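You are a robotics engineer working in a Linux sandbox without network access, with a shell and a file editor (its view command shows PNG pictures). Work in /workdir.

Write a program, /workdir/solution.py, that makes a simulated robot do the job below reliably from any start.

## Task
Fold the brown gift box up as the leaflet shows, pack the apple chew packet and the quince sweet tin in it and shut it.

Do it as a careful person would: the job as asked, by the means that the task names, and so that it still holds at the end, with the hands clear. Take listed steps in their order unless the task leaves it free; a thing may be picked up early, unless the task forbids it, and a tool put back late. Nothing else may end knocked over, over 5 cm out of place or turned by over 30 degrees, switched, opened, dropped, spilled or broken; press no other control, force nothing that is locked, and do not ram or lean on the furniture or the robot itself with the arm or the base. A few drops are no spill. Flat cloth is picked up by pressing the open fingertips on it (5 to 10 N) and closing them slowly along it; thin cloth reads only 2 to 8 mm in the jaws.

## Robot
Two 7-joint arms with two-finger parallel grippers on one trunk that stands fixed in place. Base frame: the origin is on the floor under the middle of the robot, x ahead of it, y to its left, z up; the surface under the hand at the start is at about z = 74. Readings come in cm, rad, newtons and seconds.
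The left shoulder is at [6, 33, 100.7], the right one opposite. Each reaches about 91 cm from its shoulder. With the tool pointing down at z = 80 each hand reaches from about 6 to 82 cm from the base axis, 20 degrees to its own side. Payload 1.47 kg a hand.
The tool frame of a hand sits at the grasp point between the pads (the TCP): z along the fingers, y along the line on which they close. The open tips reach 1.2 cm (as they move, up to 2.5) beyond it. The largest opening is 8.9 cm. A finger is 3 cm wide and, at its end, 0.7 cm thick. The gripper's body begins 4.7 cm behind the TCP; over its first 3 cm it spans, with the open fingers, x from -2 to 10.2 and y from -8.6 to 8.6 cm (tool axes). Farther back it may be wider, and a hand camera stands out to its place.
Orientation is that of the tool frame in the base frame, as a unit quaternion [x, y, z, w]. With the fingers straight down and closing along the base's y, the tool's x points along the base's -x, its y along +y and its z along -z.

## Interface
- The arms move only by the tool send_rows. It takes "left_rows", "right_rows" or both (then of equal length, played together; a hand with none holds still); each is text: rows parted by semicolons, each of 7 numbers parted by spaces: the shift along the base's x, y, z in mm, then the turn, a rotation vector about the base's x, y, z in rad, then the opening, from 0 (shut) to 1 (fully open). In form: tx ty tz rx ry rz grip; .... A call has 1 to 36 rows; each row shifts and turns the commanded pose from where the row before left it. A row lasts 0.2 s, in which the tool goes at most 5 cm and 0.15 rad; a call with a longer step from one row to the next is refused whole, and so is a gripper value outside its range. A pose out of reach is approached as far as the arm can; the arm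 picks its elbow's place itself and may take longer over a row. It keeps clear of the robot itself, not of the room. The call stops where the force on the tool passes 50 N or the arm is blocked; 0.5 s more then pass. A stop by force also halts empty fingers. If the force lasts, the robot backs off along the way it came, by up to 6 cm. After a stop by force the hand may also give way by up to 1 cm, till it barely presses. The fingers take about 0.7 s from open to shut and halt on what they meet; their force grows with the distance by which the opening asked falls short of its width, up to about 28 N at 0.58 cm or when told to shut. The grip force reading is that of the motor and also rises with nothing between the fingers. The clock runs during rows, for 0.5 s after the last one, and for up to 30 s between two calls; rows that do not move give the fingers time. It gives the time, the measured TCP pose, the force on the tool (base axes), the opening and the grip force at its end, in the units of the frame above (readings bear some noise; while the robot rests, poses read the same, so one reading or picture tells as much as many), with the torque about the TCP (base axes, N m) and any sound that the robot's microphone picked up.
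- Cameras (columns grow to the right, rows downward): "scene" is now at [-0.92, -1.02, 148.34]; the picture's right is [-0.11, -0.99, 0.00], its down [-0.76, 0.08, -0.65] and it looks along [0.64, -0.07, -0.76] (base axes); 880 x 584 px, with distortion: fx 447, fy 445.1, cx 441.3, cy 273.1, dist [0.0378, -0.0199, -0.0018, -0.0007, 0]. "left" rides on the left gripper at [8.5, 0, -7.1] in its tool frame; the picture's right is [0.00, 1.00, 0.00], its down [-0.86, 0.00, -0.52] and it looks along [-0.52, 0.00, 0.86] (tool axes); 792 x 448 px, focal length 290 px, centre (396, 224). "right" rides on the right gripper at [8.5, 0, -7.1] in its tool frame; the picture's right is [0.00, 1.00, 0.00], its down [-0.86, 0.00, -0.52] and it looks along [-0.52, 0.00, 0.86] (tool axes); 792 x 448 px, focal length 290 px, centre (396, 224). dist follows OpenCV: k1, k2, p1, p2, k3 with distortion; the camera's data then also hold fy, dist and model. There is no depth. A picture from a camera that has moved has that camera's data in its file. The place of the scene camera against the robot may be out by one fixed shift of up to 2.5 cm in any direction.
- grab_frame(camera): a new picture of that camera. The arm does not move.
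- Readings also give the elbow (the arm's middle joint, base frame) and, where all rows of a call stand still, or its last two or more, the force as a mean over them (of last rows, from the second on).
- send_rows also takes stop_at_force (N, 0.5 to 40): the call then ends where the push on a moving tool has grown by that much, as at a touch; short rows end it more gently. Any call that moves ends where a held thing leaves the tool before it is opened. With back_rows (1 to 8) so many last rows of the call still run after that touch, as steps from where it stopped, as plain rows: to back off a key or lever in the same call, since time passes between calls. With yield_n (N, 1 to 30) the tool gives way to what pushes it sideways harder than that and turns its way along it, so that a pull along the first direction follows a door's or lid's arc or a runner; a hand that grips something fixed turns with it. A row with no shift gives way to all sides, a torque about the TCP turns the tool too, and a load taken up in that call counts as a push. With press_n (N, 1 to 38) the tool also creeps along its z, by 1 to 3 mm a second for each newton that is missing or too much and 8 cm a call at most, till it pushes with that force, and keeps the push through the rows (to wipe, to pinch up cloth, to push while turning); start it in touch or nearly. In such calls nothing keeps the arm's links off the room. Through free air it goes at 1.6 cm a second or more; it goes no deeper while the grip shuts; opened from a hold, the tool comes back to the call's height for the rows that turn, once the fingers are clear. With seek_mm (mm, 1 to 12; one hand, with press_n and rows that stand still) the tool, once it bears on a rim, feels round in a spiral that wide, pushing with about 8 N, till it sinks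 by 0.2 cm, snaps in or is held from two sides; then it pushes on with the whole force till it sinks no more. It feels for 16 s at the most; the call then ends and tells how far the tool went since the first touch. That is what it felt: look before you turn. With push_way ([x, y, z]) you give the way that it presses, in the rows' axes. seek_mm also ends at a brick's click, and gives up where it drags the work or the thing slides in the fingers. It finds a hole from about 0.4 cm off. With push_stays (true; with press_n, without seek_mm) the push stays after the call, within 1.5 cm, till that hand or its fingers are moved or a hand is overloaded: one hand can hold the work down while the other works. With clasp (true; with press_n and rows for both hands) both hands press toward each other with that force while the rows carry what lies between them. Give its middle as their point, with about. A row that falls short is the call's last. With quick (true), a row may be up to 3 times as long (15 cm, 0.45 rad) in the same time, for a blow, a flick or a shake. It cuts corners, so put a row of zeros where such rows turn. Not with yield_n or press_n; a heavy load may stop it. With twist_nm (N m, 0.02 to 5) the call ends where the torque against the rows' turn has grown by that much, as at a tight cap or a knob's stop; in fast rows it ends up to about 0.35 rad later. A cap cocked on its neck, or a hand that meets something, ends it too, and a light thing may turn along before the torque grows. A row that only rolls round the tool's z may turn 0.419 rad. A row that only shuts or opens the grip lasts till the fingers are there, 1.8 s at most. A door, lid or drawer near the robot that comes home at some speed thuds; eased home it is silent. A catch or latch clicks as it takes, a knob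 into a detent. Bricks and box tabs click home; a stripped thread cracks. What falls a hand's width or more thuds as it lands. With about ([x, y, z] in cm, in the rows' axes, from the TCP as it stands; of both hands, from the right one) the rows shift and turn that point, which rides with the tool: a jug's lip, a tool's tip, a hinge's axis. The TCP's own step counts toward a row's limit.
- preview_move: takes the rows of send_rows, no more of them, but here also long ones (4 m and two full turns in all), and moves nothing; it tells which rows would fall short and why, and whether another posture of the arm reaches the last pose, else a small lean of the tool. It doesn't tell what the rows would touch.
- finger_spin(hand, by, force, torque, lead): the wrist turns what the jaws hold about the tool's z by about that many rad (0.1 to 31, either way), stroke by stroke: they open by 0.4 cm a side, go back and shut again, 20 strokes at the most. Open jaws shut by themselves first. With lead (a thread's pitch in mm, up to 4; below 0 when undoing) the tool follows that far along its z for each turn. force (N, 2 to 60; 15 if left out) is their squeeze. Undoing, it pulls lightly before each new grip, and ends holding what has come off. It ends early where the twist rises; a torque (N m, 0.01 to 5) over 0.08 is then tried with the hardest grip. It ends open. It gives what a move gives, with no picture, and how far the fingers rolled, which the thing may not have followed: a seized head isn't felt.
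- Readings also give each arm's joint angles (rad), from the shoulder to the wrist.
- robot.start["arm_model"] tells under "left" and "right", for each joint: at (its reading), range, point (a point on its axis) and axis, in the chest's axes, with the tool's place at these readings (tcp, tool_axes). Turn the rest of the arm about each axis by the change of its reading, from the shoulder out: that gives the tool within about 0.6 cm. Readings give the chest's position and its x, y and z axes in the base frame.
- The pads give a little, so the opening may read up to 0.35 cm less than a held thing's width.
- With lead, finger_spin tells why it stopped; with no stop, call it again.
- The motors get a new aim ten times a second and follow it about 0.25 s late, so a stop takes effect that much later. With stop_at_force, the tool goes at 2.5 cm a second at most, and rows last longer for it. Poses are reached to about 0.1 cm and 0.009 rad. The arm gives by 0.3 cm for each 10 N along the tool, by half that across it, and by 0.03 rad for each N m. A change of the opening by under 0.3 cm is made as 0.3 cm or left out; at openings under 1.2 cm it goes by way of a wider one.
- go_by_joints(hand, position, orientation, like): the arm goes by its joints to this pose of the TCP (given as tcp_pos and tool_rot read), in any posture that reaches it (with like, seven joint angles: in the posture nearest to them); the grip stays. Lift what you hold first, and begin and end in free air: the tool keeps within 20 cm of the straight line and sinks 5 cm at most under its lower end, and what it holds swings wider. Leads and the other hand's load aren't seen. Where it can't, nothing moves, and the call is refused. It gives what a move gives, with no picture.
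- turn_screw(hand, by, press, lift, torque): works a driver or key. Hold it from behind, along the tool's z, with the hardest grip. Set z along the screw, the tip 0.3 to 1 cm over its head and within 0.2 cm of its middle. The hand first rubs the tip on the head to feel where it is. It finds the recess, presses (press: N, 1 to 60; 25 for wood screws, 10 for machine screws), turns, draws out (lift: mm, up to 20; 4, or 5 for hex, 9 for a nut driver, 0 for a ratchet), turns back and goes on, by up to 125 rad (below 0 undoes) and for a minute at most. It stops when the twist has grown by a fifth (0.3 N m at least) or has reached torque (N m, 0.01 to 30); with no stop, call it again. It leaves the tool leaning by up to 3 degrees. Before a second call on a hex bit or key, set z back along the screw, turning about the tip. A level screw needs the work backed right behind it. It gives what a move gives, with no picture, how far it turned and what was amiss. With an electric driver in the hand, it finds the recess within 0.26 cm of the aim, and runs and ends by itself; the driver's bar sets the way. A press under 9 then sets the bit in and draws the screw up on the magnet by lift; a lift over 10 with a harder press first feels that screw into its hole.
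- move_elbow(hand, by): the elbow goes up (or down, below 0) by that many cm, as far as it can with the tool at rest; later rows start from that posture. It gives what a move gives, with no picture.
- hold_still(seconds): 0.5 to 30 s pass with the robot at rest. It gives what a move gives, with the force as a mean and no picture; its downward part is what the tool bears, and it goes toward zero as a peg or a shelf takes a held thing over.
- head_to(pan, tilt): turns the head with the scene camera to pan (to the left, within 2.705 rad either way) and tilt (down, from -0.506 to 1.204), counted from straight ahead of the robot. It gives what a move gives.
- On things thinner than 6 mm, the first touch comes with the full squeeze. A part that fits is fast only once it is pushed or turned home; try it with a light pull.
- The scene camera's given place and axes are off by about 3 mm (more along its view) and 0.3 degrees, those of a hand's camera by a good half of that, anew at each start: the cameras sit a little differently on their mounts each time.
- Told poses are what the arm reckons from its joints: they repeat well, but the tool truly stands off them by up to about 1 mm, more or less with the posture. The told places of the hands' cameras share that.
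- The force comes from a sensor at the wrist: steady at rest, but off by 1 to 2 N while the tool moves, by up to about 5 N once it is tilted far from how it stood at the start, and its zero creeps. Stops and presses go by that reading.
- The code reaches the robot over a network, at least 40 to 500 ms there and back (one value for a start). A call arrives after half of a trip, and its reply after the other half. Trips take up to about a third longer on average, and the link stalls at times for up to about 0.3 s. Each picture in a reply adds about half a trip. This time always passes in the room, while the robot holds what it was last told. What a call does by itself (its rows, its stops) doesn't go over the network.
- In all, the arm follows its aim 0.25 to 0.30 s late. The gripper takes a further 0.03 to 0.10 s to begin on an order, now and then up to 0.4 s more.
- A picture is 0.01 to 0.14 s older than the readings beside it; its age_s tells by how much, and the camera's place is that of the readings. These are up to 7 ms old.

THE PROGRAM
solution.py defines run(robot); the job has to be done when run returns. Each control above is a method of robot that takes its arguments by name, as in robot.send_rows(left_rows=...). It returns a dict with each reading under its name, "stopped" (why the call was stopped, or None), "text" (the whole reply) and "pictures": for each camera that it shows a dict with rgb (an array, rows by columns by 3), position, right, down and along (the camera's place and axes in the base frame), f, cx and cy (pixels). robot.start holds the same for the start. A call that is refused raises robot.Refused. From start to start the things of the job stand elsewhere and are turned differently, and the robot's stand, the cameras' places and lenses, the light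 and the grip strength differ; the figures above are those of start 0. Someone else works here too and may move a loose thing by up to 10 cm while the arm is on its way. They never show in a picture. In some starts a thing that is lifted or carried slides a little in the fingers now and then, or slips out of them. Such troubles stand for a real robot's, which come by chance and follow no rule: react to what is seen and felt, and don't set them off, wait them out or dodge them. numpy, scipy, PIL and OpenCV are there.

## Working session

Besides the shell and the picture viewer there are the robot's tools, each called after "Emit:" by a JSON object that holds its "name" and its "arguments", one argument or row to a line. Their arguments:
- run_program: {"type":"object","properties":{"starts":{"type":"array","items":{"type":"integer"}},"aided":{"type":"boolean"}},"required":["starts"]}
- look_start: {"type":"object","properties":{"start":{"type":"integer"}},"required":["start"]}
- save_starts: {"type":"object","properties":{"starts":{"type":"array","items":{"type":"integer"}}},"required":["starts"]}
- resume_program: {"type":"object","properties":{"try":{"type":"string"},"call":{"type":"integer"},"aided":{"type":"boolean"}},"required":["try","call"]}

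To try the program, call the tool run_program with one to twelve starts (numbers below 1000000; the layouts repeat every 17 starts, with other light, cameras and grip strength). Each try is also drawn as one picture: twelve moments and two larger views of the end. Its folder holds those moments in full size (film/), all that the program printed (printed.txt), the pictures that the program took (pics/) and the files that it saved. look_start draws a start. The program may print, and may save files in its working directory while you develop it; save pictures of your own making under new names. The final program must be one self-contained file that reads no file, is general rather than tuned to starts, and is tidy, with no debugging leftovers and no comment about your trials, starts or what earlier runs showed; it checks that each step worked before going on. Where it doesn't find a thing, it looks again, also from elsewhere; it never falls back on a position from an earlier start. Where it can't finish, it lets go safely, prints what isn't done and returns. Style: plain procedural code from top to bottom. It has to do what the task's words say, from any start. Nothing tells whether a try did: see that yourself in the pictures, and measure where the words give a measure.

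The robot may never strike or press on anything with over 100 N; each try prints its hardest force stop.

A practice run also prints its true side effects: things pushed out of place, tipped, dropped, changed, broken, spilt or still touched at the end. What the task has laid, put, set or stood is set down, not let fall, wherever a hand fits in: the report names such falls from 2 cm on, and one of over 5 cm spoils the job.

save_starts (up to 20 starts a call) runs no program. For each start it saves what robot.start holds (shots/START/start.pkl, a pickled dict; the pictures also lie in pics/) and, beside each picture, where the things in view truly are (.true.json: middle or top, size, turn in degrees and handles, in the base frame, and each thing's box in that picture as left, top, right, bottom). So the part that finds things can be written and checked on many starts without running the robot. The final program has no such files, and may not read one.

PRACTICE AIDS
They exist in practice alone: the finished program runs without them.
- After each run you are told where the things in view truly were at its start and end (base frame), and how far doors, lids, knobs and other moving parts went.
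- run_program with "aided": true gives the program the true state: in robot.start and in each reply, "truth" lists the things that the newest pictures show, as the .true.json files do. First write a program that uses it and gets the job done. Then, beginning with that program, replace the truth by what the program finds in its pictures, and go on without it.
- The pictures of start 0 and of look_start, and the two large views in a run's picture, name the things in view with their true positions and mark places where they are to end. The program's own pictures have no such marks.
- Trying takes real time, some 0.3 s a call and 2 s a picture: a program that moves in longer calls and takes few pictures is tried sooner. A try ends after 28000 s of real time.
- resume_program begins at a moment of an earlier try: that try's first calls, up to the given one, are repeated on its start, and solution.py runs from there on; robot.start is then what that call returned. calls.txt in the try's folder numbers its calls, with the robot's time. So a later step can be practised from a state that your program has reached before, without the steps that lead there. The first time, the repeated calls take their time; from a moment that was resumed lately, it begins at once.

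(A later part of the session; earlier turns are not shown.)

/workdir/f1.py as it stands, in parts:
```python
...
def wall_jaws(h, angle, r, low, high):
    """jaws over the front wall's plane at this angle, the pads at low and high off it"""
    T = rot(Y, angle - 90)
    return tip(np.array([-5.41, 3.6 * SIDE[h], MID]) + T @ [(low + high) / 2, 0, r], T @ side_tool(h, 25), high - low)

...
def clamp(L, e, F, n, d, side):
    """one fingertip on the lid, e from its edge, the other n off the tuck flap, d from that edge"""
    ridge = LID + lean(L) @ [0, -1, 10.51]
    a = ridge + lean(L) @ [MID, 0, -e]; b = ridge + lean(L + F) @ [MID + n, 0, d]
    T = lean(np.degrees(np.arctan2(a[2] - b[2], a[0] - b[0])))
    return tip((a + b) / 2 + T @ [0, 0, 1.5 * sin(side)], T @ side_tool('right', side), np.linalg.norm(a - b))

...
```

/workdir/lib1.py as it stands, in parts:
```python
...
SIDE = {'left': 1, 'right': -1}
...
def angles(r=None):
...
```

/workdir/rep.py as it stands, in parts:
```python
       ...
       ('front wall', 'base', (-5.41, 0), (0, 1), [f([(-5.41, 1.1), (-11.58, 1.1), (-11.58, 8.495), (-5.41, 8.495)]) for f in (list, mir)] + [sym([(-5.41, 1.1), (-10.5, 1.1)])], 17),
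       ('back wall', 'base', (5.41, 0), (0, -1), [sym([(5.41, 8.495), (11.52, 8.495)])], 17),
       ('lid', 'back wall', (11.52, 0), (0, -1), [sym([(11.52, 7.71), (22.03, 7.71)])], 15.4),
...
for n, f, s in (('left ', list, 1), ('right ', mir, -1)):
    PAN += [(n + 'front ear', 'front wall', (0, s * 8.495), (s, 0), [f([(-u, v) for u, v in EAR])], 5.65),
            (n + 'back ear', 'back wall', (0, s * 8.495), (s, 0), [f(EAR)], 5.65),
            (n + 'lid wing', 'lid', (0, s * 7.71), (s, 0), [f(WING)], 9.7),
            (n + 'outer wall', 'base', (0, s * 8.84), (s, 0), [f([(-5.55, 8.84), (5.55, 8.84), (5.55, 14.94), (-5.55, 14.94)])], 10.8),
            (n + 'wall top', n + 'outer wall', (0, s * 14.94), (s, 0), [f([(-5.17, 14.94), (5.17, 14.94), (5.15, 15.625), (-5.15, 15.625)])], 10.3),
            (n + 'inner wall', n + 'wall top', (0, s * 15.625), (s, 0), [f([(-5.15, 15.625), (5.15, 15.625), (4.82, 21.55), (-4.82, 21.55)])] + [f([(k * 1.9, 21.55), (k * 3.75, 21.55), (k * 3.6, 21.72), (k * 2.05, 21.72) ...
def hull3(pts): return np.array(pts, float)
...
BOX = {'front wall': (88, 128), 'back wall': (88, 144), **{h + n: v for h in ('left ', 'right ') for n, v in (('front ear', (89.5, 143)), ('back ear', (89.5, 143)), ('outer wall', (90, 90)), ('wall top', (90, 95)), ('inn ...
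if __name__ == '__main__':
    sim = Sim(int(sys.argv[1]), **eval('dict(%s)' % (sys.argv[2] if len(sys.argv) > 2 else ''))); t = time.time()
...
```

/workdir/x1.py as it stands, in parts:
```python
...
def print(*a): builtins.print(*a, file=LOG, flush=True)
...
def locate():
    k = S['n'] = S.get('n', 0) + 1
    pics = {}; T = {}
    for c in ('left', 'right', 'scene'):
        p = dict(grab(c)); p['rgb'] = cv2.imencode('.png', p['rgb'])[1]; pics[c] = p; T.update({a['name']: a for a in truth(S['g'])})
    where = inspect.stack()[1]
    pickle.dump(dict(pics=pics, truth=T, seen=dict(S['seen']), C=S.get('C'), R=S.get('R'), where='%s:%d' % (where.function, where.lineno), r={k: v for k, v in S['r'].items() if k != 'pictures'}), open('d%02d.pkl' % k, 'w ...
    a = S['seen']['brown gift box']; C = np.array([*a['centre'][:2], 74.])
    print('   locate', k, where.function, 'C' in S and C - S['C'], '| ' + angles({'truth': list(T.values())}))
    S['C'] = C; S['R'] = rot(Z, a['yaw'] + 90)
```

```bash
cd /workdir && for k in 2 7 9; do echo == $k; grep "reach\|stopped\b.*force\|^stopped\|HEARD\|^shut\|^press \|upright\|LOW\|^gripped\|^in \|^flap done\|^wing done\|^end\|seat" runs/027_start$k/log.txt | sed 's/R\?L\?[fb]e=[0-9-]* \?//g; s/Rwing=1[01] //; s/| [0-9.]*,[-0-9.]*,[-0-9]* //' | cut -c1-100; done; grep "reach" runs/027_start14/log.txt
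```

```text
== 2
   seat stopped in row 12  du 0.39 r 3.37
   seat stopped in row 9 ( du 0.19 r 3.75
   seat stopped in row 10  du 0.03 r 2.84
shut r F[ 0.  -3.4  4.6] w1.12 Rin=114 Rtop=65 FW=90 BW=79 Rwing=11
shut r F[-0.4 -3.7  5. ] w1.12 Rin=118 Rtop=61 FW=90 BW=80
press r F[-2.1 -1.3  8.9] w1.05 Rin=119 Rtop=59 FW=90 BW=81 
press r F[-6.8 -5.2 25. ] w1.09 Rin=112 Rtop=66 FW=90 BW=81 
press r F[-10.2  -7.6  37.9] w1.12 Rin=108 Rtop=69 FW=90 BW=82 
press r F[-8.5 -6.7 36.9] w1.16 Rin=108 Rtop=69 FW=90 BW=82 
   HEARD click, click
shut l F[-1.6  1.1 10.8] w1.90 Lin=96 Rtop=84 Ltop=74 Rin=96 FW=89 BW=88
shut l F[-1.8  4.8 12. ] w1.19 Lin=109 Rtop=84 Ltop=71 Rin=96 FW=89 BW=88
   HEARD click, click
press l F[-3.9  4.  11.7] w1.09 Rtop=84 Lin=99 Ltop=80 Rin=96 BW=89
press l F[-6.2  6.9 24.2] w1.12 Rtop=84 Lin=91 Ltop=89 Rin=96 BW=89
press l F[-5.8  6.5 24. ] w1.12 Rtop=84 Lin=91 Ltop=89 Rin=96 BW=89
wing done r F[ 0.4 -0.1 -0.3] w0.00 Ltop=91 BW=89 FW=89 Rin=97 Rwing=99 Rtop=83
wing done l F[-1.3 -0.9  0.4] w0.00 Rtop=83 Rin=97 Rwing=99 BW=89 FW=90 Lin=89 Ltop=90 Lwing=98
left hand out of reach, approached as far as the arm can row 5 (row 5: joint 5 at its end (1 is at t
left hand out of reach, approached as far as the arm can row 1 (row 1: joint 5 at its end (1 is at t
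flap done l F[-0.9 -2.4  3.9] w3.57 Rtop=83 Rin=97 Lwing=81 flap=103 Rwing=99 lid=-18 BW=89 Ltop=90 
gripped r F[0.  0.1 0.2] w5.47 Lwing=78 Ltop=90 Rwing=99 Rtop=82 Rin=97 Lin=89 BW=90 flap=68 lid=-17
in r F[ 0.4  0.1 -0.5] w5.47 BW=90 FW=90 Rin=97 Lin=89 Rtop=82 Ltop=90 lid=-19 Rwing=99 Lwing=78
gripped l F[-1.6  0.   0.5] w5.68 Rwing=99 Rtop=82 Rin=97 flap=67 Lwing=78 Ltop=90 lid=-19 Lin=89 FW
in l F[-1.5 -0.5 -0.4] w5.68 BW=90 FW=90 Rin=97 Rtop=82 Lin=89 Ltop=90 lid=-21 Rwing=99 Lwing=97
end  Ltop=93 Rtop=82 Lin=86 Lwing=96 Rin=97 Rwing=99 lid=91 FW=89 flap=88 BW=91
== 7
   seat stopped in row 12  du 0.30 r 3.34
   seat stopped in row 7 ( du 0.22 r 3.89
   seat stopped in row 9 ( du 0.08 r 3.15
shut r F[-0.5 -2.5  5.6] w1.11 Rin=111 Rtop=69 FW=90 BW=80
shut r F[-0.6 -2.   5.3] w1.11 Rin=112 Rtop=68 FW=90 BW=81
press r F[-1.9 -1.8  7.9] w0.93 Rin=115 Rtop=65 FW=90 BW=81 
press r F[-6.5 -6.1 24.9] w1.00 Rin=109 Rtop=70 FW=90 BW=82 
press r F[-9.8 -8.8 37.8] w1.00 Rin=100 Rtop=79 FW=90 BW=82 
   HEARD click, click
press r F[-9.  -8.5 37.2] w1.00 Rin=92 Rtop=88 FW=90 BW=84 
shut l F[-0.6 -2.   7.9] w2.37 Rtop=93 Lin=76 Ltop=87 FW=89 BW=88
shut l F[-1.   2.4  9.4] w1.15 Rtop=93 Lin=109 Ltop=71 FW=89 BW=88
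   HEARD click, click
press l F[-2.7  3.5  9.8] w1.04 Rtop=92 Lin=99 Ltop=81 BW=89 FW=89
press l F[-5.2  6.5 24.6] w1.07 Rtop=92 Lin=90 Ltop=90 BW=89 FW=89
press l F[-4.7  6.1 24.2] w1.07 Rtop=92 Lin=90 Ltop=90 BW=89 FW=89
wing done r F[-0.2  0.4  0.1] w0.00 Ltop=91 BW=89 FW=90 Rin=88 Rwing=100 Rtop=91
wing done l F[ 0.2  0.4 -1.2] w0.00 Rtop=92 Rin=89 Rwing=100 BW=89 FW=90 Lin=89 Lwing=100 Ltop=90
left hand out of reach, approached as far as the arm can row 5 (row 5: joint 5 at its end (1 is at t
left hand out of reach, approached as far as the arm can row 1 (row 1: joint 5 at its end (1 is at t
flap done l F[ 0.2 -2.3  1.4] w3.55 Rtop=91 Rin=89 Lwing=86 flap=108 Rwing=100 lid=-20 BW=89 Ltop=90
gripped r F[0.1 0.1 0.3] w5.44 Lwing=81 Ltop=90 Rtop=90 Rin=89 Lin=89 Rwing=100 flap=68 lid=-17 BW=9
in r F[-0.2  0.3 -0.7] w5.44 BW=90 FW=90 Rin=89 Lin=89 Rtop=90 Ltop=90 lid=-20 Rwing=100 Lwing=81
gripped l F[-0.3 -0.1 -1.4] w5.70 Rwing=100 Rtop=90 Lwing=81 Rin=89 Ltop=90 Lin=89 flap=67 lid=-20 F
in l F[-0.1  0.4 -2. ] w5.70 BW=90 FW=90 Rin=89 Rtop=90 Lin=89 Ltop=90 lid=-21 Rwing=100 Lwing=100
end  Ltop=93 Rtop=90 Lin=86 Lwing=100 Rin=89 Rwing=100 lid=91 FW=89 flap=88 BW=91
== 9
   seat stopped in row 11  du 0.16 r 3.27
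   seat stopped in row 8 ( du 0.14 r 3.81
   seat stopped in row 9 ( du 0.00 r 2.88
shut r F[-0.6 -3.7  5.2] w1.12 Rin=111 Rtop=69 FW=89 BW=81 Rwing=11
shut r F[-0.9 -3.3  5.2] w1.15 Rin=111 Rtop=70 FW=89 BW=82 Rwing=11
press r F[-2.9 -2.7  9.5] w1.01 Rin=113 Rtop=66 FW=89 BW=82 
press r F[-6.5 -5.5 24.5] w1.04 Rin=109 Rtop=69 FW=89 BW=82 
press r F[-10.4  -8.6  37.1] w1.09 Rin=109 Rtop=69 FW=89 BW=82 
press r F[-9.6 -7.8 37. ] w1.04 Rin=109 Rtop=69 FW=89 BW=82 
   HEARD click, click
shut l F[-0.8  3.9  8.6] w1.20 Lin=110 Rtop=84 Ltop=71 Rin=97 FW=88 BW=88
shut l F[-0.8  5.   9.7] w1.20 Lin=109 Rtop=84 Ltop=71 Rin=97 FW=88 BW=88
   HEARD click, click
press l F[-1.1  2.4  9.2] w1.01 Lin=99 Rtop=84 Ltop=80 Rin=97 BW=89
press l F[-5.   6.1 25.1] w1.09 Lin=91 Rtop=84 Ltop=90 Rin=97 BW=89
press l F[-3.9  5.4 24.5] w1.09 Lin=90 Rtop=84 Ltop=90 Rin=97 BW=89
wing done r F[-1.  -0.5 -0.9] w0.00 Ltop=90 BW=89 FW=89 Rin=97 Rwing=101 Rtop=82
wing done l F[0.4 0.1 0.3] w0.00 Rtop=82 Rin=98 Rwing=101 BW=89 FW=90 Lin=90 Lwing=100 Ltop=89
left hand out of reach, approached as far as the arm can row 5 (row 5: joint 5 at its end (1 is at t
left hand out of reach, approached as far as the arm can row 1 (row 1: joint 5 at its end (1 is at t
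flap done l F[ 1.  -2.   4.6] w3.56 Rtop=82 Rin=98 Lwing=82 flap=103 Rwing=101 lid=-18 BW=89 Ltop=89
gripped r F[-0.3 -0.2  1.1] w5.49 Lwing=80 Ltop=89 Lin=90 Rtop=81 flap=68 Rin=98 Rwing=101 lid=-16 F
in r F[-0.5 -0.7  0.8] w5.49 BW=90 FW=90 Rin=98 Lin=90 Rtop=81 Ltop=89 lid=-19 Rwing=101 Lwing=80
gripped l F[0.4 0.3 0.1] w5.68 Lwing=80 Ltop=89 Lin=90 Rtop=81 BW=89 Rwing=101 lid=-21 Rin=98 flap=6
in l F[ 0.3  0.2 -0.6] w5.68 BW=89 FW=89 Rin=98 Rtop=81 Lin=90 Ltop=89 lid=-21 Rwing=101 Lwing=93
end  Ltop=93 Rtop=81 Lin=86 Lwing=93 Rin=98 Rwing=101 lid=91 FW=89 flap=88 BW=91
left hand out of reach, approached as far as the arm can row 1 (row 1: the arm can't take that pose from this posture; short by 0.0 cm and 0.07 rad)
left hand out of reach, approached as far as the arm can row 5 (row 5: joint 5 at its end (1 is at the shoulder); short by 0.6 cm and 0.052 rad)
left hand out of reach, approached as far as the arm can row 1 (row 1: joint 5 at its end (1 is at the shoulder); short by 1.5 cm and 0.052 rad)
```

```bash
cd /workdir && cat > dat.py <<'E'
import pickle, cv2, numpy as np, glob
def load(run, k):
    d = pickle.load(open(f'/workdir/runs/{run}/d{k:02d}.pkl', 'rb'))
    for p in d['pics'].values(): p['rgb'] = cv2.imdecode(p['rgb'], 1)
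    return d
def save(name, im): cv2.imwrite(f'/workdir/tmp/{name}.png', np.ascontiguousarray(im[..., ::-1]))
E
python3 - <<'E'
from dat import *
d=load('027_start2',1); print({k:v for k,v in d['pics']['scene'].items() if k!='rgb'}); print([k for k in d['pics']['left']]); print(d['r'].keys())
e=load('027_start7',1)
top=np.hstack([d['pics']['left']['rgb'],e['pics']['right']['rgb']])
bot=np.hstack([d['pics']['scene']['rgb'][60:508,44:836],e['pics']['scene']['rgb'][60:508,44:836]])
save('a',np.vstack([top,bot]))
E
```

```text
{'position': array([ -1.32,  -0.  , 147.77]), 'right': array([ 0., -1.,  0.]), 'down': array([-0.8019,  0.    , -0.5975]), 'along': array([ 0.5975,  0.    , -0.8019]), 'f': 428.4, 'cx': 441.3, 'cy': 273.1, 'fy': 426.6, 'dist': array([ 0.0378, -0.0199, -0.0018, -0.0007,  0.    ]), 'model': 'radial', 'age_s': 0.029}
['position', 'right', 'down', 'along', 'f', 'cx', 'cy', 'age_s', 'rgb']
dict_keys(['stopped', 'text', 'clock', 'left_tcp_pos', 'left_tool_rot', 'left_force', 'left_moment', 'left_width', 'left_grip_force', 'left_joint angles', 'left_elbow', 'right_tcp_pos', 'right_tool_rot', 'right_force', 'right_moment', 'right_width', 'right_grip_force', 'right_joint angles', 'right_elbow', 'chest position', 'chest axes', 'head pan, tilt', 'truth'])
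```

View /workdir/tmp/a.png

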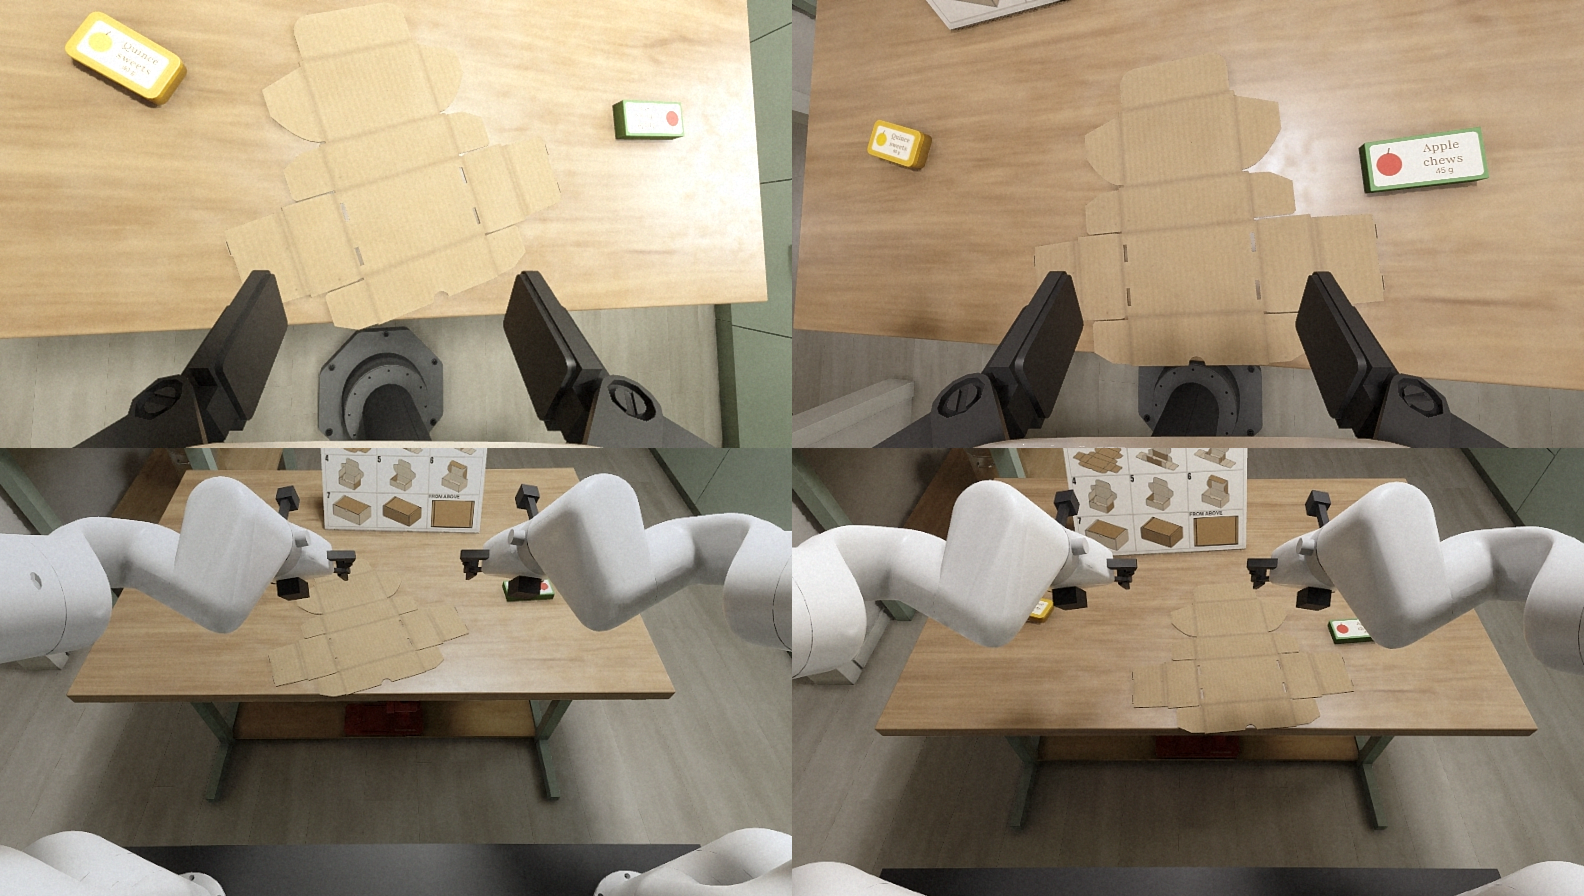

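```bash
cd /workdir && python3 - <<'E'
from dat import *
ims=[]
for k in (2,4,5,6,7,8,9,10,11,12,13,14,15,16,17,18,19,22,29,30):
    d=load('027_start14',k); im=d['pics']['scene']['rgb'][150:340,310:570]
    im=cv2.resize(im,None,fx=1.2,fy=1.2,interpolation=cv2.INTER_CUBIC); cv2.putText(im,str(k),(4,16),0,.6,(255,0,0),2); ims.append(im)
save('a',np.vstack([np.hstack(ims[i:i+5]) for i in range(0,20,5)]))
E
```

```text
(no output)
```

View /workdir/tmp/a.png

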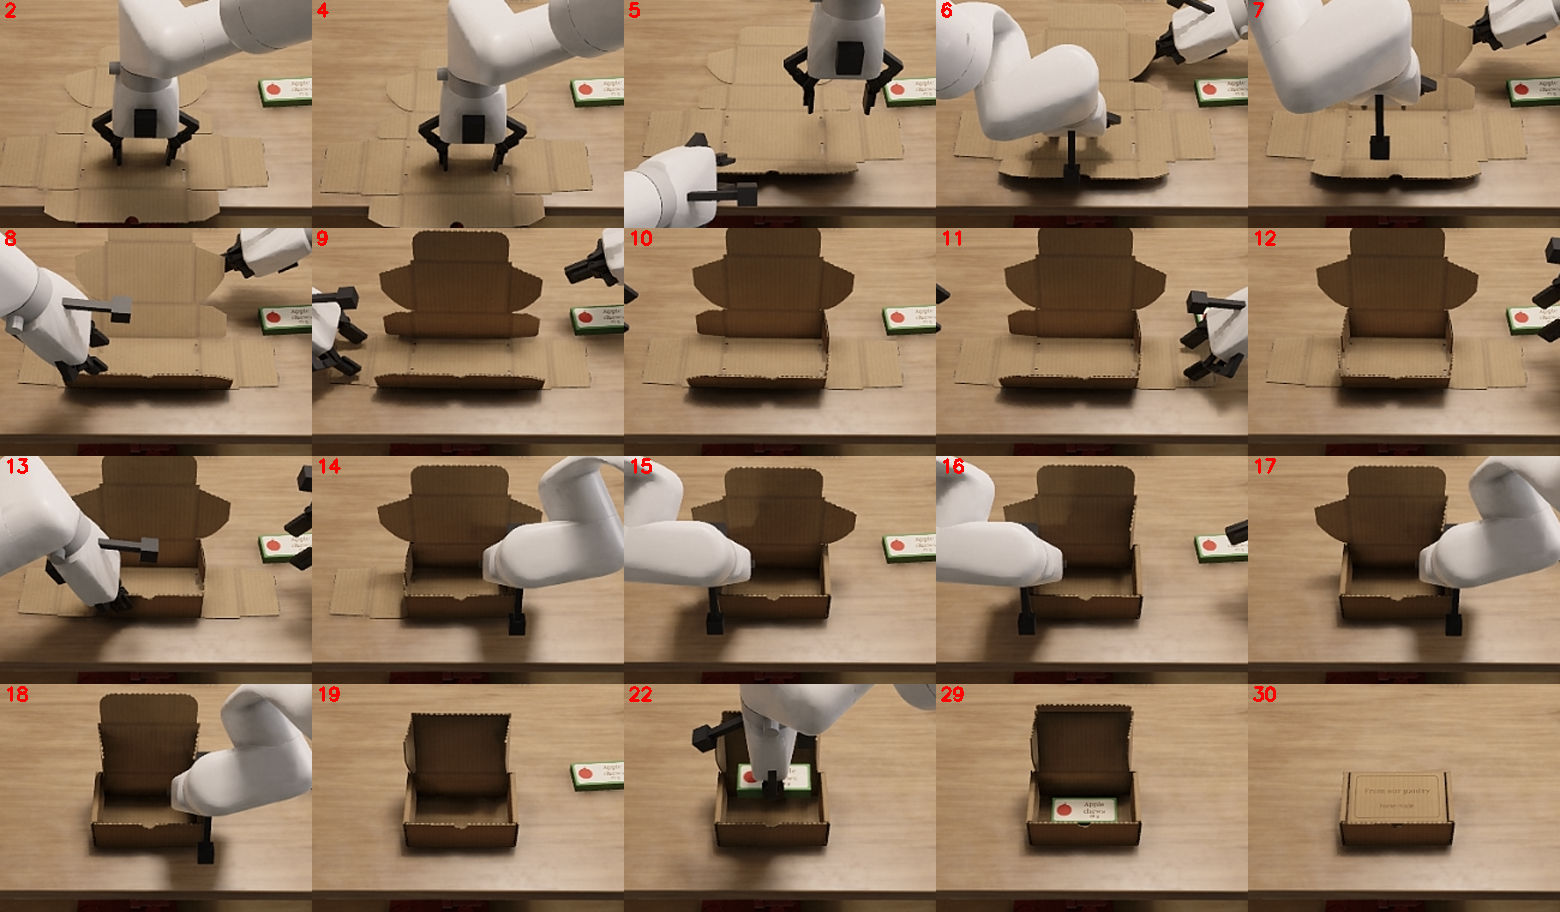

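```bash
cd /workdir
cat > vis.py <<'E'
import numpy as np, cv2
from scipy.spatial.transform import Rotation as Rot
X, Y, Z = np.eye(3)
HANDS = ('left', 'right'); SIDE = {'left': 1, 'right': -1}
MID = 0.14; TABLE = 74.0
def unit(v):
    return np.asarray(v, float) / np.linalg.norm(v)
def rot(axis, deg):
    return Rot.from_rotvec(unit(axis) * np.radians(deg)).as_matrix()
def sin(d): return np.sin(np.radians(d))
def cos(d): return np.cos(np.radians(d))
#--
def blank_panels():
    """The flat blank in the box frame: name -> (parent, point on the crease, crease axis, outline)."""
    def mirrored(half):
        return half + [(u, -v) for u, v in half[::-1]]
    panels = {
        'base': (None, (0, 0), X, mirrored([(-5.41, 8.84), (5.41, 8.84)])),
        'front': ('base', (-5.41, 0), Y, mirrored([(-5.41, 8.5), (-11.58, 8.5)])),
        'back': ('base', (5.41, 0), -Y, mirrored([(5.41, 8.5), (11.52, 8.5)])),
        'lid': ('back', (11.52, 0), -Y, mirrored([(11.52, 7.71), (22.03, 7.71)])),
        'flap': ('lid', (22.03, 0), -Y, mirrored([(22.03, 7.3), (25.6, 7.3), (27, 6.7), (27.6, 5.3)]))}
    ear = [(5.68, 8.5), (11.33, 8.5), (11.15, 11), (9.75, 13.5), (5.68, 13.5)]
    wing = [(11.78, 7.71), (21.5, 7.71), (19.7, 13), (16.3, 13), (14.8, 12), (13.4, 10.7), (12.3, 9.4)]
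    for h, s in SIDE.items():
        for name, parent, outline in (
                ('front ear', 'front', [(-u, v) for u, v in ear]), ('back ear', 'back', ear), ('wing', 'lid', wing),
                ('outer', 'base', [(-5.55, 8.84), (5.55, 8.84), (5.55, 14.94), (-5.55, 14.94)]),
                ('top', h + ' outer', [(-5.2, 14.94), (5.2, 14.94), (5.2, 15.63), (-5.2, 15.63)]),
                ('inner', h + ' top', [(-4.8, 15.63), (4.8, 15.63), (4.8, 21.7), (-4.8, 21.7)])):
            panels[h + ' ' + name] = (parent, (0, outline[0][1] * s), X * s, [(u, v * s) for u, v in outline])
    return panels


PANELS = blank_panels()


def folded_outlines(angles):
    """Each panel's outline in the box frame, with the creases at these angles."""
    frames, outlines = {None: (np.eye(3), np.zeros(3))}, {}
    for name, (parent, point, axis, outline) in PANELS.items():
        R, p = frames[parent]
        T, point = rot(axis, angles.get(name, 0)), np.array([*point, MID])
        frames[name] = R @ T, p + R @ (point - T @ point)
        outlines[name] = np.array([(u, v, MID) for u, v in outline]) @ frames[name][0].T + frames[name][1]
    return outlines


def visible_edges(angles, eye, names=PANELS):
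    """Points on the edges of the named panels that this eye sees, and the edges' directions (box frame)."""
    outlines = folded_outlines(angles)
    points, ways = [], []
    for name in names:
        for i, (a, b) in enumerate(zip(outlines[name], np.roll(outlines[name], 1, 0))):
            crease = [n for n, (parent, *_) in PANELS.items() if name in (n, parent) and parent
                      and all(np.linalg.norm(np.cross(q - outlines[n][0], CREASE(outlines, n))) < .05 for q in (a, b))]
            if crease and (crease[0] != name and crease[0] in names or abs(angles.get(crease[0], 0)) < 20):
                continue
            n = int(np.ceil(np.linalg.norm(b - a) / .5))
            points += [a + (b - a) * (k + .5) / n for k in range(n)]
            ways += [unit(b - a)] * n
    points, ways = np.array(points), np.array(ways)
    rays = eye - points
    rays /= np.linalg.norm(rays, axis=1, keepdims=True)
    seen = np.ones(len(points), bool)
    for outline in outlines.values():
        sides = np.roll(outline, -1, 0) - outline
        normal = unit(np.cross(sides[0], sides[1]))
        t = (outline[0] - points) @ normal / (rays @ normal + 1e-9)
        inside = np.cross(sides, (points + t[:, None] * rays)[:, None] - outline) @ normal > 0
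        seen &= ~(inside.all(1) & (t > .3))
    return points[seen], ways[seen]

def CREASE(outlines, n):
    o = outlines[n]
    return unit(o[1] - o[0] if ' ' in n else o[-1] - o[0])


def project(pic, points):
    x, y, z = np.moveaxis((points - pic['position']) @ np.array([pic['right'], pic['down'], pic['along']]).T, -1, 0)
    x, y = x / np.maximum(z, 1), y / np.maximum(z, 1)
    k1, k2, p1, p2, k3 = pic.get('dist', np.zeros(5))
    r2 = np.minimum(x * x + y * y, 3)
    gain = 1 + r2 * (k1 + r2 * (k2 + r2 * k3))
    x, y = x * gain + 2 * p1 * x * y + p2 * (r2 + 2 * x * x), y * gain + 2 * p2 * x * y + p1 * (r2 + 2 * y * y)
    return np.stack([x * pic['f'] + pic['cx'], y * pic.get('fy', pic['f']) + pic['cy']], -1)


def edge_maps(pic):
    """For eight directions, how much each pixel of card or wood looks like an edge; zero on all else."""
    log = np.log(pic['rgb'].astype(np.float32) + 10)
    soft = cv2.GaussianBlur(log, (0, 0), 1.2)
    brown = cv2.erode((soft[..., 0] - soft[..., 2] > .16).astype(np.uint8), np.ones((5, 5))) > 0
    y, x = np.mgrid[-7:8, -7:8]
    maps = []
    for a in np.arange(8) * 22.5:
        along, across = x * cos(a) + y * sin(a), y * cos(a) - x * sin(a)
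        step = cv2.filter2D(log, -1, across * np.exp(-across ** 2 / 1.6 - along ** 2 / 10))
        plain = sample = step[::4, ::4][brown[::4, ::4]]
        for _ in range(4):
            white = np.linalg.cholesky(np.linalg.inv(np.cov(plain.T) + 1e-6 * np.eye(3)))
            size = np.linalg.norm(sample @ white, axis=1)
            plain = sample[size < np.quantile(size, .75)]
        size = np.linalg.norm(step @ white.astype(np.float32), axis=2)
        edge = size / (size + 6) * brown
        level = cv2.GaussianBlur(edge, (0, 0), 6) / (cv2.GaussianBlur(brown.astype(np.float32), (0, 0), 6) + 1e-3)
        maps.append((edge - level) * brown)
    return np.array(maps), brown
E
cat > vt.py <<'E'
from vis import *
from dat import *
NAMES={'front wall':'front','back wall':'back','lid':'lid','tuck flap':'flap'}
for h in HANDS:
    for a,b in (('front ear','front ear'),('back ear','back ear'),('outer wall','outer'),('wall top','top'),('inner wall','inner'),('lid wing','wing')): NAMES[h+' '+a]=h+' '+b
def true_state(d):
    T=dict(d['seen']); A={v:T['brown gift box '+k]['now'] for k,v in NAMES.items() if 'brown gift box '+k in T}
    b=T['brown gift box']; C=np.array([*b['centre'][:2],74.]); yaw=b['yaw']+90
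    O=folded_outlines(A); P=[];Q=[]
    for k,v in NAMES.items():
        if 'brown gift box '+k in d['truth'] and v.split()[-1] in ('outer','front','back','top'):
            P.append(O[v].mean(0)[:2]); Q.append(d['truth']['brown gift box '+k]['centre'][:2])
    if 'brown gift box' in d['truth']: P.append([0,0]); Q.append(C[:2])
    if len(P)>3:
        P,Q=np.array(P),np.array(Q); p=(P-P.mean(0))@[1,1j]; q=(Q-Q.mean(0))@[1,1j]
        yaw=np.degrees(np.angle((q*p.conj()).sum())); C[:2]=Q.mean(0)-rot(Z,yaw)[:2,:2]@P.mean(0)
    return C,yaw,A
def draw(pic,C,yaw,A,im=None,k=1,col=(0,255,255)):
    R=rot(Z,yaw); p,w=visible_edges(A,R.T@(pic['position']-C))
    im=cv2.resize(pic['rgb'],None,fx=k,fy=k,interpolation=cv2.INTER_CUBIC) if im is None else im
    for q in project(pic,p@R.T+C): cv2.circle(im,tuple(int(v) for v in (q+.5)*k-.5),1,col,-1)
    return im
if __name__=='__main__':
    import time
    d=load('027_start2',1); C,yaw,A=true_state(d); print(C,yaw)
    pic=d['pics']['left']; t=time.time(); M,b=edge_maps(pic); print(time.time()-t)
    a=draw(pic,C,yaw,A,k=2)[:700,400:1180]; e=cv2.resize(np.clip(M.max(0)*600,0,255).astype(np.uint8),None,fx=2,fy=2)[:700,400:1180]
    save('a',np.hstack([a,np.dstack([e]*3)]))
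E
python3 vt.py
```

```text
[58.34691103  7.64424758 74.        ] 18.931378444733728
0.4228181838989258
```

View /workdir/tmp/a.png

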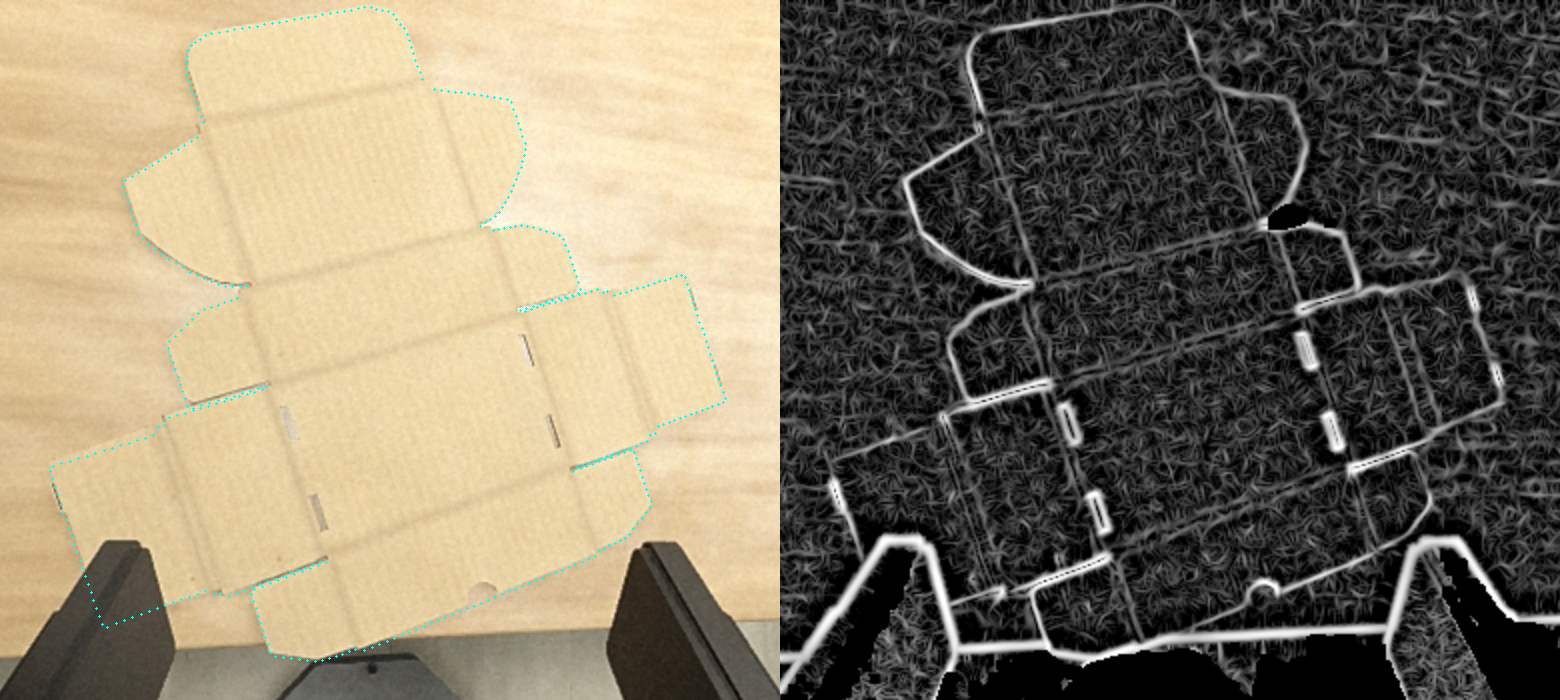

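```bash
cd /workdir && python3 - <<'E'
s=open('vis.py').read()
a=s.index("def blank_panels():")
s=s[:a]+'''def blank_panels():
    """The flat blank: name -> (parent, outline in the box frame, of which the first side is the crease)."""
    def mirrored(half):
        return [(half[0][0], -half[0][1])] + half + [(u, -v) for u, v in half[:0:-1]]
    panels = {
        'base': (None, mirrored([(-5.41, 8.84), (5.41, 8.84)])),
        'front': ('base', mirrored([(-5.41, -8.5), (-11.58, -8.5)])),
        'back': ('base', mirrored([(5.41, 8.5), (11.52, 8.5)])),
        'lid': ('back', mirrored([(11.52, 7.71), (22.03, 7.71)])),
        'flap': ('lid', mirrored([(22.03, 7.3), (25.6, 7.3), (27, 6.7), (27.6, 5.3)]))}
    ear = [(5.68, 8.5), (11.33, 8.5), (11.15, 11), (9.75, 13.5), (5.68, 13.5)]
    wing = [(11.78, 7.71), (21.5, 7.71), (19.7, 13), (16.3, 13), (14.8, 12), (13.4, 10.7), (12.3, 9.4)]
    for h, s in SIDE.items():
        for name, parent, outline in (
                ('front ear', 'front', [(-u, v) for u, v in ear]), ('back ear', 'back', ear), ('wing', 'lid', wing),
                ('outer', 'base', [(-5.55, 8.84), (5.55, 8.84), (5.55, 14.94), (-5.55, 14.94)]),
                ('top', h + ' outer', [(-5.2, 14.94), (5.2, 14.94), (5.2, 15.63), (-5.2, 15.63)]),
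                ('inner', h + ' top', [(-4.8, 15.63), (4.8, 15.63), (4.8, 21.7), (-4.8, 21.7)])):
            panels[h + ' ' + name] = (parent, [(u, v * s) for u, v in outline])
    return panels


PANELS = blank_panels()


def folded_outlines(angles):
    """Each panel's outline in the box frame, with the creases at these angles."""
    frames, outlines = {None: (np.eye(3), np.zeros(3))}, {}
    for name, (parent, outline) in PANELS.items():
        flat = np.array([(u, v, MID) for u, v in outline])
        a, b, c = flat[:3]
        T = rot((b - a) * np.cross(b - a, c - a)[2], angles.get(name, 0))
        R, p = frames[parent]
        frames[name] = R @ T, p + R @ (a - T @ a)
        outlines[name] = flat @ frames[name][0].T + frames[name][1]
    return outlines


def visible_edges(angles, eye, names=PANELS):
    """Points on those edges of the named panels that this eye sees, and the edges' directions (box frame)."""
    outlines = folded_outlines(angles)
    points, ways = [], []
    for name in names:
        corners = outlines[name]
        creases = [outlines[n][:2] for n, (parent, _) in PANELS.items() if parent == name]
        if name != 'base' and abs(angles.get(name, 0)) < 20:
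            creases.append(corners[:2])
        for a, b in zip(corners, np.roll(corners, -1, 0)):
            if not any(np.linalg.norm(np.cross([a - c, b - c], unit(d - c))) < .05 for c, d in creases):
                n = int(np.ceil(np.linalg.norm(b - a) / .5))
                points += [a + (b - a) * (k + .5) / n for k in range(n)]
                ways += [unit(b - a)] * n
    points, ways = np.reshape(points, (-1, 3)), np.reshape(ways, (-1, 3))
    rays = (eye - points) / np.linalg.norm(eye - points, axis=1, keepdims=True)
    seen = np.ones(len(points), bool)
    for corners in outlines.values():
        sides = np.roll(corners, -1, 0) - corners
        normal = unit(np.cross(sides[0], sides[1]))
        t = (corners[0] - points) @ normal / (rays @ normal + 1e-9)
        inside = np.cross(sides, (points + t[:, None] * rays)[:, None] - corners) @ normal > 0
        seen &= ~(inside.all(1) & (t > .3))
    return points[seen], ways[seen]


def project(pic, points):
    axes = np.array([pic['right'], pic['down'], pic['along']])
    x, y, z = np.moveaxis((points - pic['position']) @ axes.T, -1, 0)
    x, y = x / np.maximum(z, 1), y / np.maximum(z, 1)
    k1, k2, p1, p2, k3 = pic.get('dist', np.zeros(5))
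    r2 = np.minimum(x * x + y * y, 3)
    gain = 1 + r2 * (k1 + r2 * (k2 + r2 * k3))
    x, y = x * gain + 2 * p1 * x * y + p2 * (r2 + 2 * x * x), y * gain + 2 * p2 * x * y + p1 * (r2 + 2 * y * y)
    return np.stack([x * pic['f'] + pic['cx'], y * pic.get('fy', pic['f']) + pic['cy']], -1).astype(np.float32)


def edge_maps(pic):
    """For eight directions, how far each pixel of card or wood stands out as an edge; zero on all else."""
    log = np.log(pic['rgb'].astype(np.float32) + 10)
    warmth = cv2.GaussianBlur(log[..., 0] - log[..., 2], (0, 0), 1.2)
    brown = cv2.erode((warmth > .5 * np.quantile(warmth, .8)).astype(np.uint8), np.ones((5, 5)))
    y, x = np.mgrid[-7:8, -7:8]
    maps = []
    for a in np.arange(8) * 22.5:
        along, across = x * cos(a) + y * sin(a), y * cos(a) - x * sin(a)
        step = cv2.filter2D(log, -1, across * np.exp(-across ** 2 / 1.6 - along ** 2 / 10))
        plain = sample = step[::4, ::4][brown[::4, ::4] > 0]
        for _ in range(4):
            whiten = np.linalg.cholesky(np.linalg.inv(np.cov(plain.T) + 1e-6 * np.eye(3))).astype(np.float32)
            size = np.linalg.norm(sample @ whiten, axis=1)
            plain = sample[size <= np.quantile(size, .75)]
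        size = np.linalg.norm(step @ whiten, axis=2)
        edge = size / (size + 6) * brown
        level = cv2.GaussianBlur(edge, (0, 0), 6) / (cv2.GaussianBlur(np.float32(brown), (0, 0), 6) + 1e-3)
        maps.append((edge - level) * brown)
    return np.array(maps)


def edge_support(pic, angles, C, R, shifts, blur, names=PANELS):
    """How well the picture bears out the box's edges, for each shift of the box; blur is in cm."""
    if 'edges' not in pic:
        pic['edges'] = {0: edge_maps(pic)}
    if blur not in pic['edges']:
        sigma = max(.8, blur * pic['f'] / np.linalg.norm(C - pic['position']))
        pic['edges'][blur] = np.vstack([cv2.GaussianBlur(m, (0, 0), sigma) for m in pic['edges'][0]])
    points, ways = visible_edges(angles, R.T @ (pic['position'] - C), names)
    if not len(points):
        return np.zeros(len(shifts))
    points = C + points @ R.T
    dx, dy = (project(pic, points + .25 * ways @ R.T) - project(pic, points - .25 * ways @ R.T)).T
    direction = np.round(np.degrees(np.arctan2(dy, dx)) / 22.5) % 8
    x, y = np.moveaxis(project(pic, points + shifts[:, None]), -1, 0)
    rows = len(pic['rgb'])
    y = np.where((y > 0) & (y < rows - 1), y + direction * rows, -9).astype(np.float32)
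    return cv2.remap(pic['edges'][blur], x.copy(), y, cv2.INTER_LINEAR) @ np.minimum(np.hypot(dx, dy), 2.5) / 2.5


def fit_box(pics, angles, C, R, span, turn, axes=(X, Y)):
    """The box's pose within span (cm, along the axes) and turn (degrees) of this one, and its support."""
    for step in (.6, .2, .06):
        ticks = [np.arange(-round(span / step), round(span / step) + 1) * step] * 2
        ticks += [np.arange(-3, 4) * step * 2] * (len(axes) - 2)
        shifts = np.stack(np.meshgrid(*ticks), -1).reshape(-1, len(axes)) @ np.array(axes)
        turns = [rot(Z, a) @ R for a in np.arange(-round(turn / step / 3), round(turn / step / 3) + 1) * step * 3]
        support = np.array([sum(edge_support(p, angles, C, T, shifts, .5 * step) for p in pics) for T in turns])
        i, j = np.unravel_index(support.argmax(), support.shape)
        C, R, span, turn = C + shifts[j], turns[i], 1.4 * step, 4 * step
    return C, R, support.max()
'''
open('vis.py','w').write(s)
E
cat > vt2.py <<'E'
from vt import *
import time,sys
np.set_printoptions(precision=2,suppress=True,linewidth=200)
def yawof(R): return np.degrees(np.arctan2(R[1,0],R[0,0]))
def job(run):
    out=[]
    d=load(run,1); C0,y0,A=true_state(d); P=d['pics']; t=time.time()
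    C,R,q=fit_box([P['left'],P['right']],{},np.array([55,0,74.]),np.eye(3),15,36)
    out.append(f"{run} both {C-C0} {yawof(R)-y0:.2f} q{q:.0f} t{time.time()-t:.1f}")
    for h in HANDS:
        c,r,q=fit_box([P[h]],{},C,R,1,2); out.append(f"   {h} {c-C0} {yawof(r)-y0:.2f} q{q:.0f}")
    p=P['scene']; c,r,q=fit_box([p],{},C,R,3.2,2,(p['right'],p['down'],p['along']))
    T=R@r.T; out.append(f"   scene {c-C} {yawof(T):.2f} q{q:.0f}")
    line=''
    for k in range(2,31):
        try: d=load(run,k)
        except FileNotFoundError: break
        C0,y0,A=true_state(d); p=d['pics']['scene']
        p['position']=C+T@(p['position']-c)
        for n in ('right','down','along'): p[n]=T@p[n]
        c1,r1,q=fit_box([p],A,C0+[.9,-.7,0],rot(Z,y0+2),3,6)
        line+=f"{k}:{(c1-C0)[0]:.2f},{(c1-C0)[1]:.2f},{yawof(r1)-y0:.1f} q{q:.0f}  "
    return '\n'.join(out+[line])
if __name__=='__main__':
    from multiprocessing import Pool
    for o in Pool(4).map(job,sys.argv[1:]): print(o)
E
nproc; OMP_NUM_THREADS=1 python3 vt2.py 027_start2 027_start7 027_start9 027_start14
```

```text
2
027_start2 both [0.11 0.24 0.  ] -0.51 q142 t18.1
   left [0.17 0.1  0.  ] -0.33 q83
   right [-0.03  0.44  0.  ] -0.33 q78
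   scene [ 0.37 -1.86  0.27] -0.96 q59
2:-0.04,0.24,-0.0 q55  3:-0.16,0.30,-0.6 q60  4:-0.16,0.30,-0.6 q60  5:-0.10,0.18,-0.6 q52  6:-0.16,0.24,-0.4 q56  7:-0.10,0.30,-0.4 q64  8:-0.16,0.24,-0.4 q71  9:-0.10,0.36,-0.6 q90  10:-0.24,0.30,-0.4 q118  11:-0.24,0.36,-0.8 q112  12:-0.24,0.30,-0.2 q111  13:-0.10,0.30,-0.2 q92  14:-0.30,0.36,-0.8 q68  15:-0.36,0.36,-0.6 q64  16:-0.30,0.36,-0.3 q63  17:-0.30,0.42,-0.5 q63  18:-0.30,0.42,-0.3 q63  19:-0.44,0.38,-0.6 q79  20:-0.50,0.38,-0.3 q78  21:-0.50,0.38,-0.3 q77  22:-0.10,0.36,-0.9 q52  23:-0.24,0.42,-1.2 q52  24:-0.30,0.36,-0.4 q81  25:-0.30,0.42,-0.8 q82  26:-0.30,0.42,-0.8 q80  27:-0.22,0.42,-0.8 q51  28:-0.22,0.42,-0.6 q53  29:-0.24,0.38,-0.6 q76  30:-0.16,0.36,-0.6 q50  
027_start7 both [ 0.14 -0.72  0.  ] 0.33 q98 t9.1
   left [ 0.2  -0.72  0.  ] 0.51 q69
   right [-0.06  0.28  0.  ] -0.09 q69
   scene [-2.34  0.54  0.45] 0.18 q74
2:0.10,-0.70,0.2 q71  3:0.04,-0.64,0.2 q65  4:0.10,-0.70,0.0 q66  5:0.22,-0.64,-0.2 q52  6:0.10,-0.62,0.4 q65  7:0.10,-0.64,0.4 q69  8:0.02,-0.64,0.3 q75  9:0.16,-0.64,0.4 q90  10:0.04,-0.70,0.2 q115  11:-0.04,-0.64,-0.2 q110  12:-0.04,-0.64,0.4 q112  13:0.04,-0.70,0.4 q86  14:-0.10,-0.64,0.2 q72  15:0.02,-0.70,0.0 q68  16:-0.02,-0.70,0.2 q66  17:0.04,-0.64,0.4 q65  18:0.02,-0.56,0.1 q62  19:-0.16,-0.64,0.6 q78  20:-0.16,-0.64,0.6 q77  21:-0.10,-0.64,0.6 q75  22:0.16,-0.64,0.0 q50  23:0.04,-0.64,0.3 q51  24:0.02,-0.64,0.6 q82  25:0.02,-0.64,0.8 q82  26:0.02,-0.64,0.6 q83  27:0.10,-0.64,0.2 q52  28:0.16,-0.64,0.2 q53  29:0.16,-0.58,0.3 q76  30:-0.02,-0.64,0.2 q52  
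027_start9 both [-0.13  0.38  0.  ] -0.29 q114 t18.1
   left [-0.07  0.1   0.  ] -0.11 q70
   right [-0.19  0.52  0.  ] -0.29 q57
   scene [-0.61 -1.72  0.39] -0.18 q72
2:-0.24,0.36,0.0 q72  3:-0.24,0.36,0.0 q71  4:-0.24,0.36,0.0 q71  5:-0.16,0.36,-0.4 q54  6:-0.30,0.36,-0.2 q67  7:-0.36,0.36,0.0 q67  8:-0.36,0.36,-0.2 q72  9:-0.24,0.36,-0.2 q73  10:-0.36,0.30,-0.2 q109  11:-0.36,0.36,-0.4 q101  12:-0.44,0.30,0.4 q103  13:-0.36,0.30,0.8 q84  14:-0.44,0.30,0.0 q65  15:-0.50,0.36,0.0 q62  16:-0.44,0.30,0.0 q63  17:-0.56,0.36,-0.3 q59  18:-0.56,0.36,0.3 q57  19:-0.76,0.38,0.3 q76  20:-0.76,0.38,0.3 q76  21:-0.76,0.42,0.3 q76  22:-0.24,0.36,-0.2 q48  23:-0.50,0.36,-0.4 q50  24:-0.50,0.36,0.6 q75  25:-0.50,0.36,0.3 q77  26:-0.44,0.36,1.0 q77  27:-0.58,0.36,0.6 q50  28:-0.36,0.36,0.8 q48  29:-0.36,0.36,0.8 q72  30:-0.36,0.30,-0.0 q51  
027_start14 both [-0.1   0.15  0.  ] -0.02 q181 t18.3
   left [-0.16  0.21  0.  ] 0.22 q104
   right [-0.1   0.07  0.  ] -0.20 q91
   scene [2.06 1.54 0.48] 0.36 q97
2:-0.24,0.10,0.2 q91  3:-0.24,0.10,0.0 q89  4:-0.24,0.10,0.0 q88  5:-0.16,0.16,-0.2 q57  6:-0.36,0.16,0.2 q65  7:-0.30,0.10,0.2 q78  8:-0.36,0.10,0.2 q82  9:-0.18,0.10,-0.2 q99  10:-0.30,0.10,-0.2 q117  11:-0.36,0.10,-0.4 q111  12:-0.44,0.04,0.2 q116  13:-0.36,0.04,0.4 q96  14:-0.50,0.10,-0.2 q70  15:-0.44,0.04,0.2 q67  16:-0.50,0.02,0.0 q67  17:-0.44,0.10,-0.0 q63  18:-0.50,0.10,-0.0 q63  19:-0.44,0.04,0.4 q81  20:-0.50,0.04,0.6 q81  21:-0.44,0.04,0.0 q82  22:-0.44,0.04,0.4 q58  23:-0.36,0.04,0.4 q58  24:-0.44,0.04,0.4 q83  25:-0.36,0.04,0.4 q83  26:-0.42,0.04,0.4 q84  27:-0.44,0.04,0.1 q57  28:-0.50,0.04,0.0 q60  29:-0.50,0.10,0.0 q80  30:-0.30,0.04,-0.2 q58  
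```

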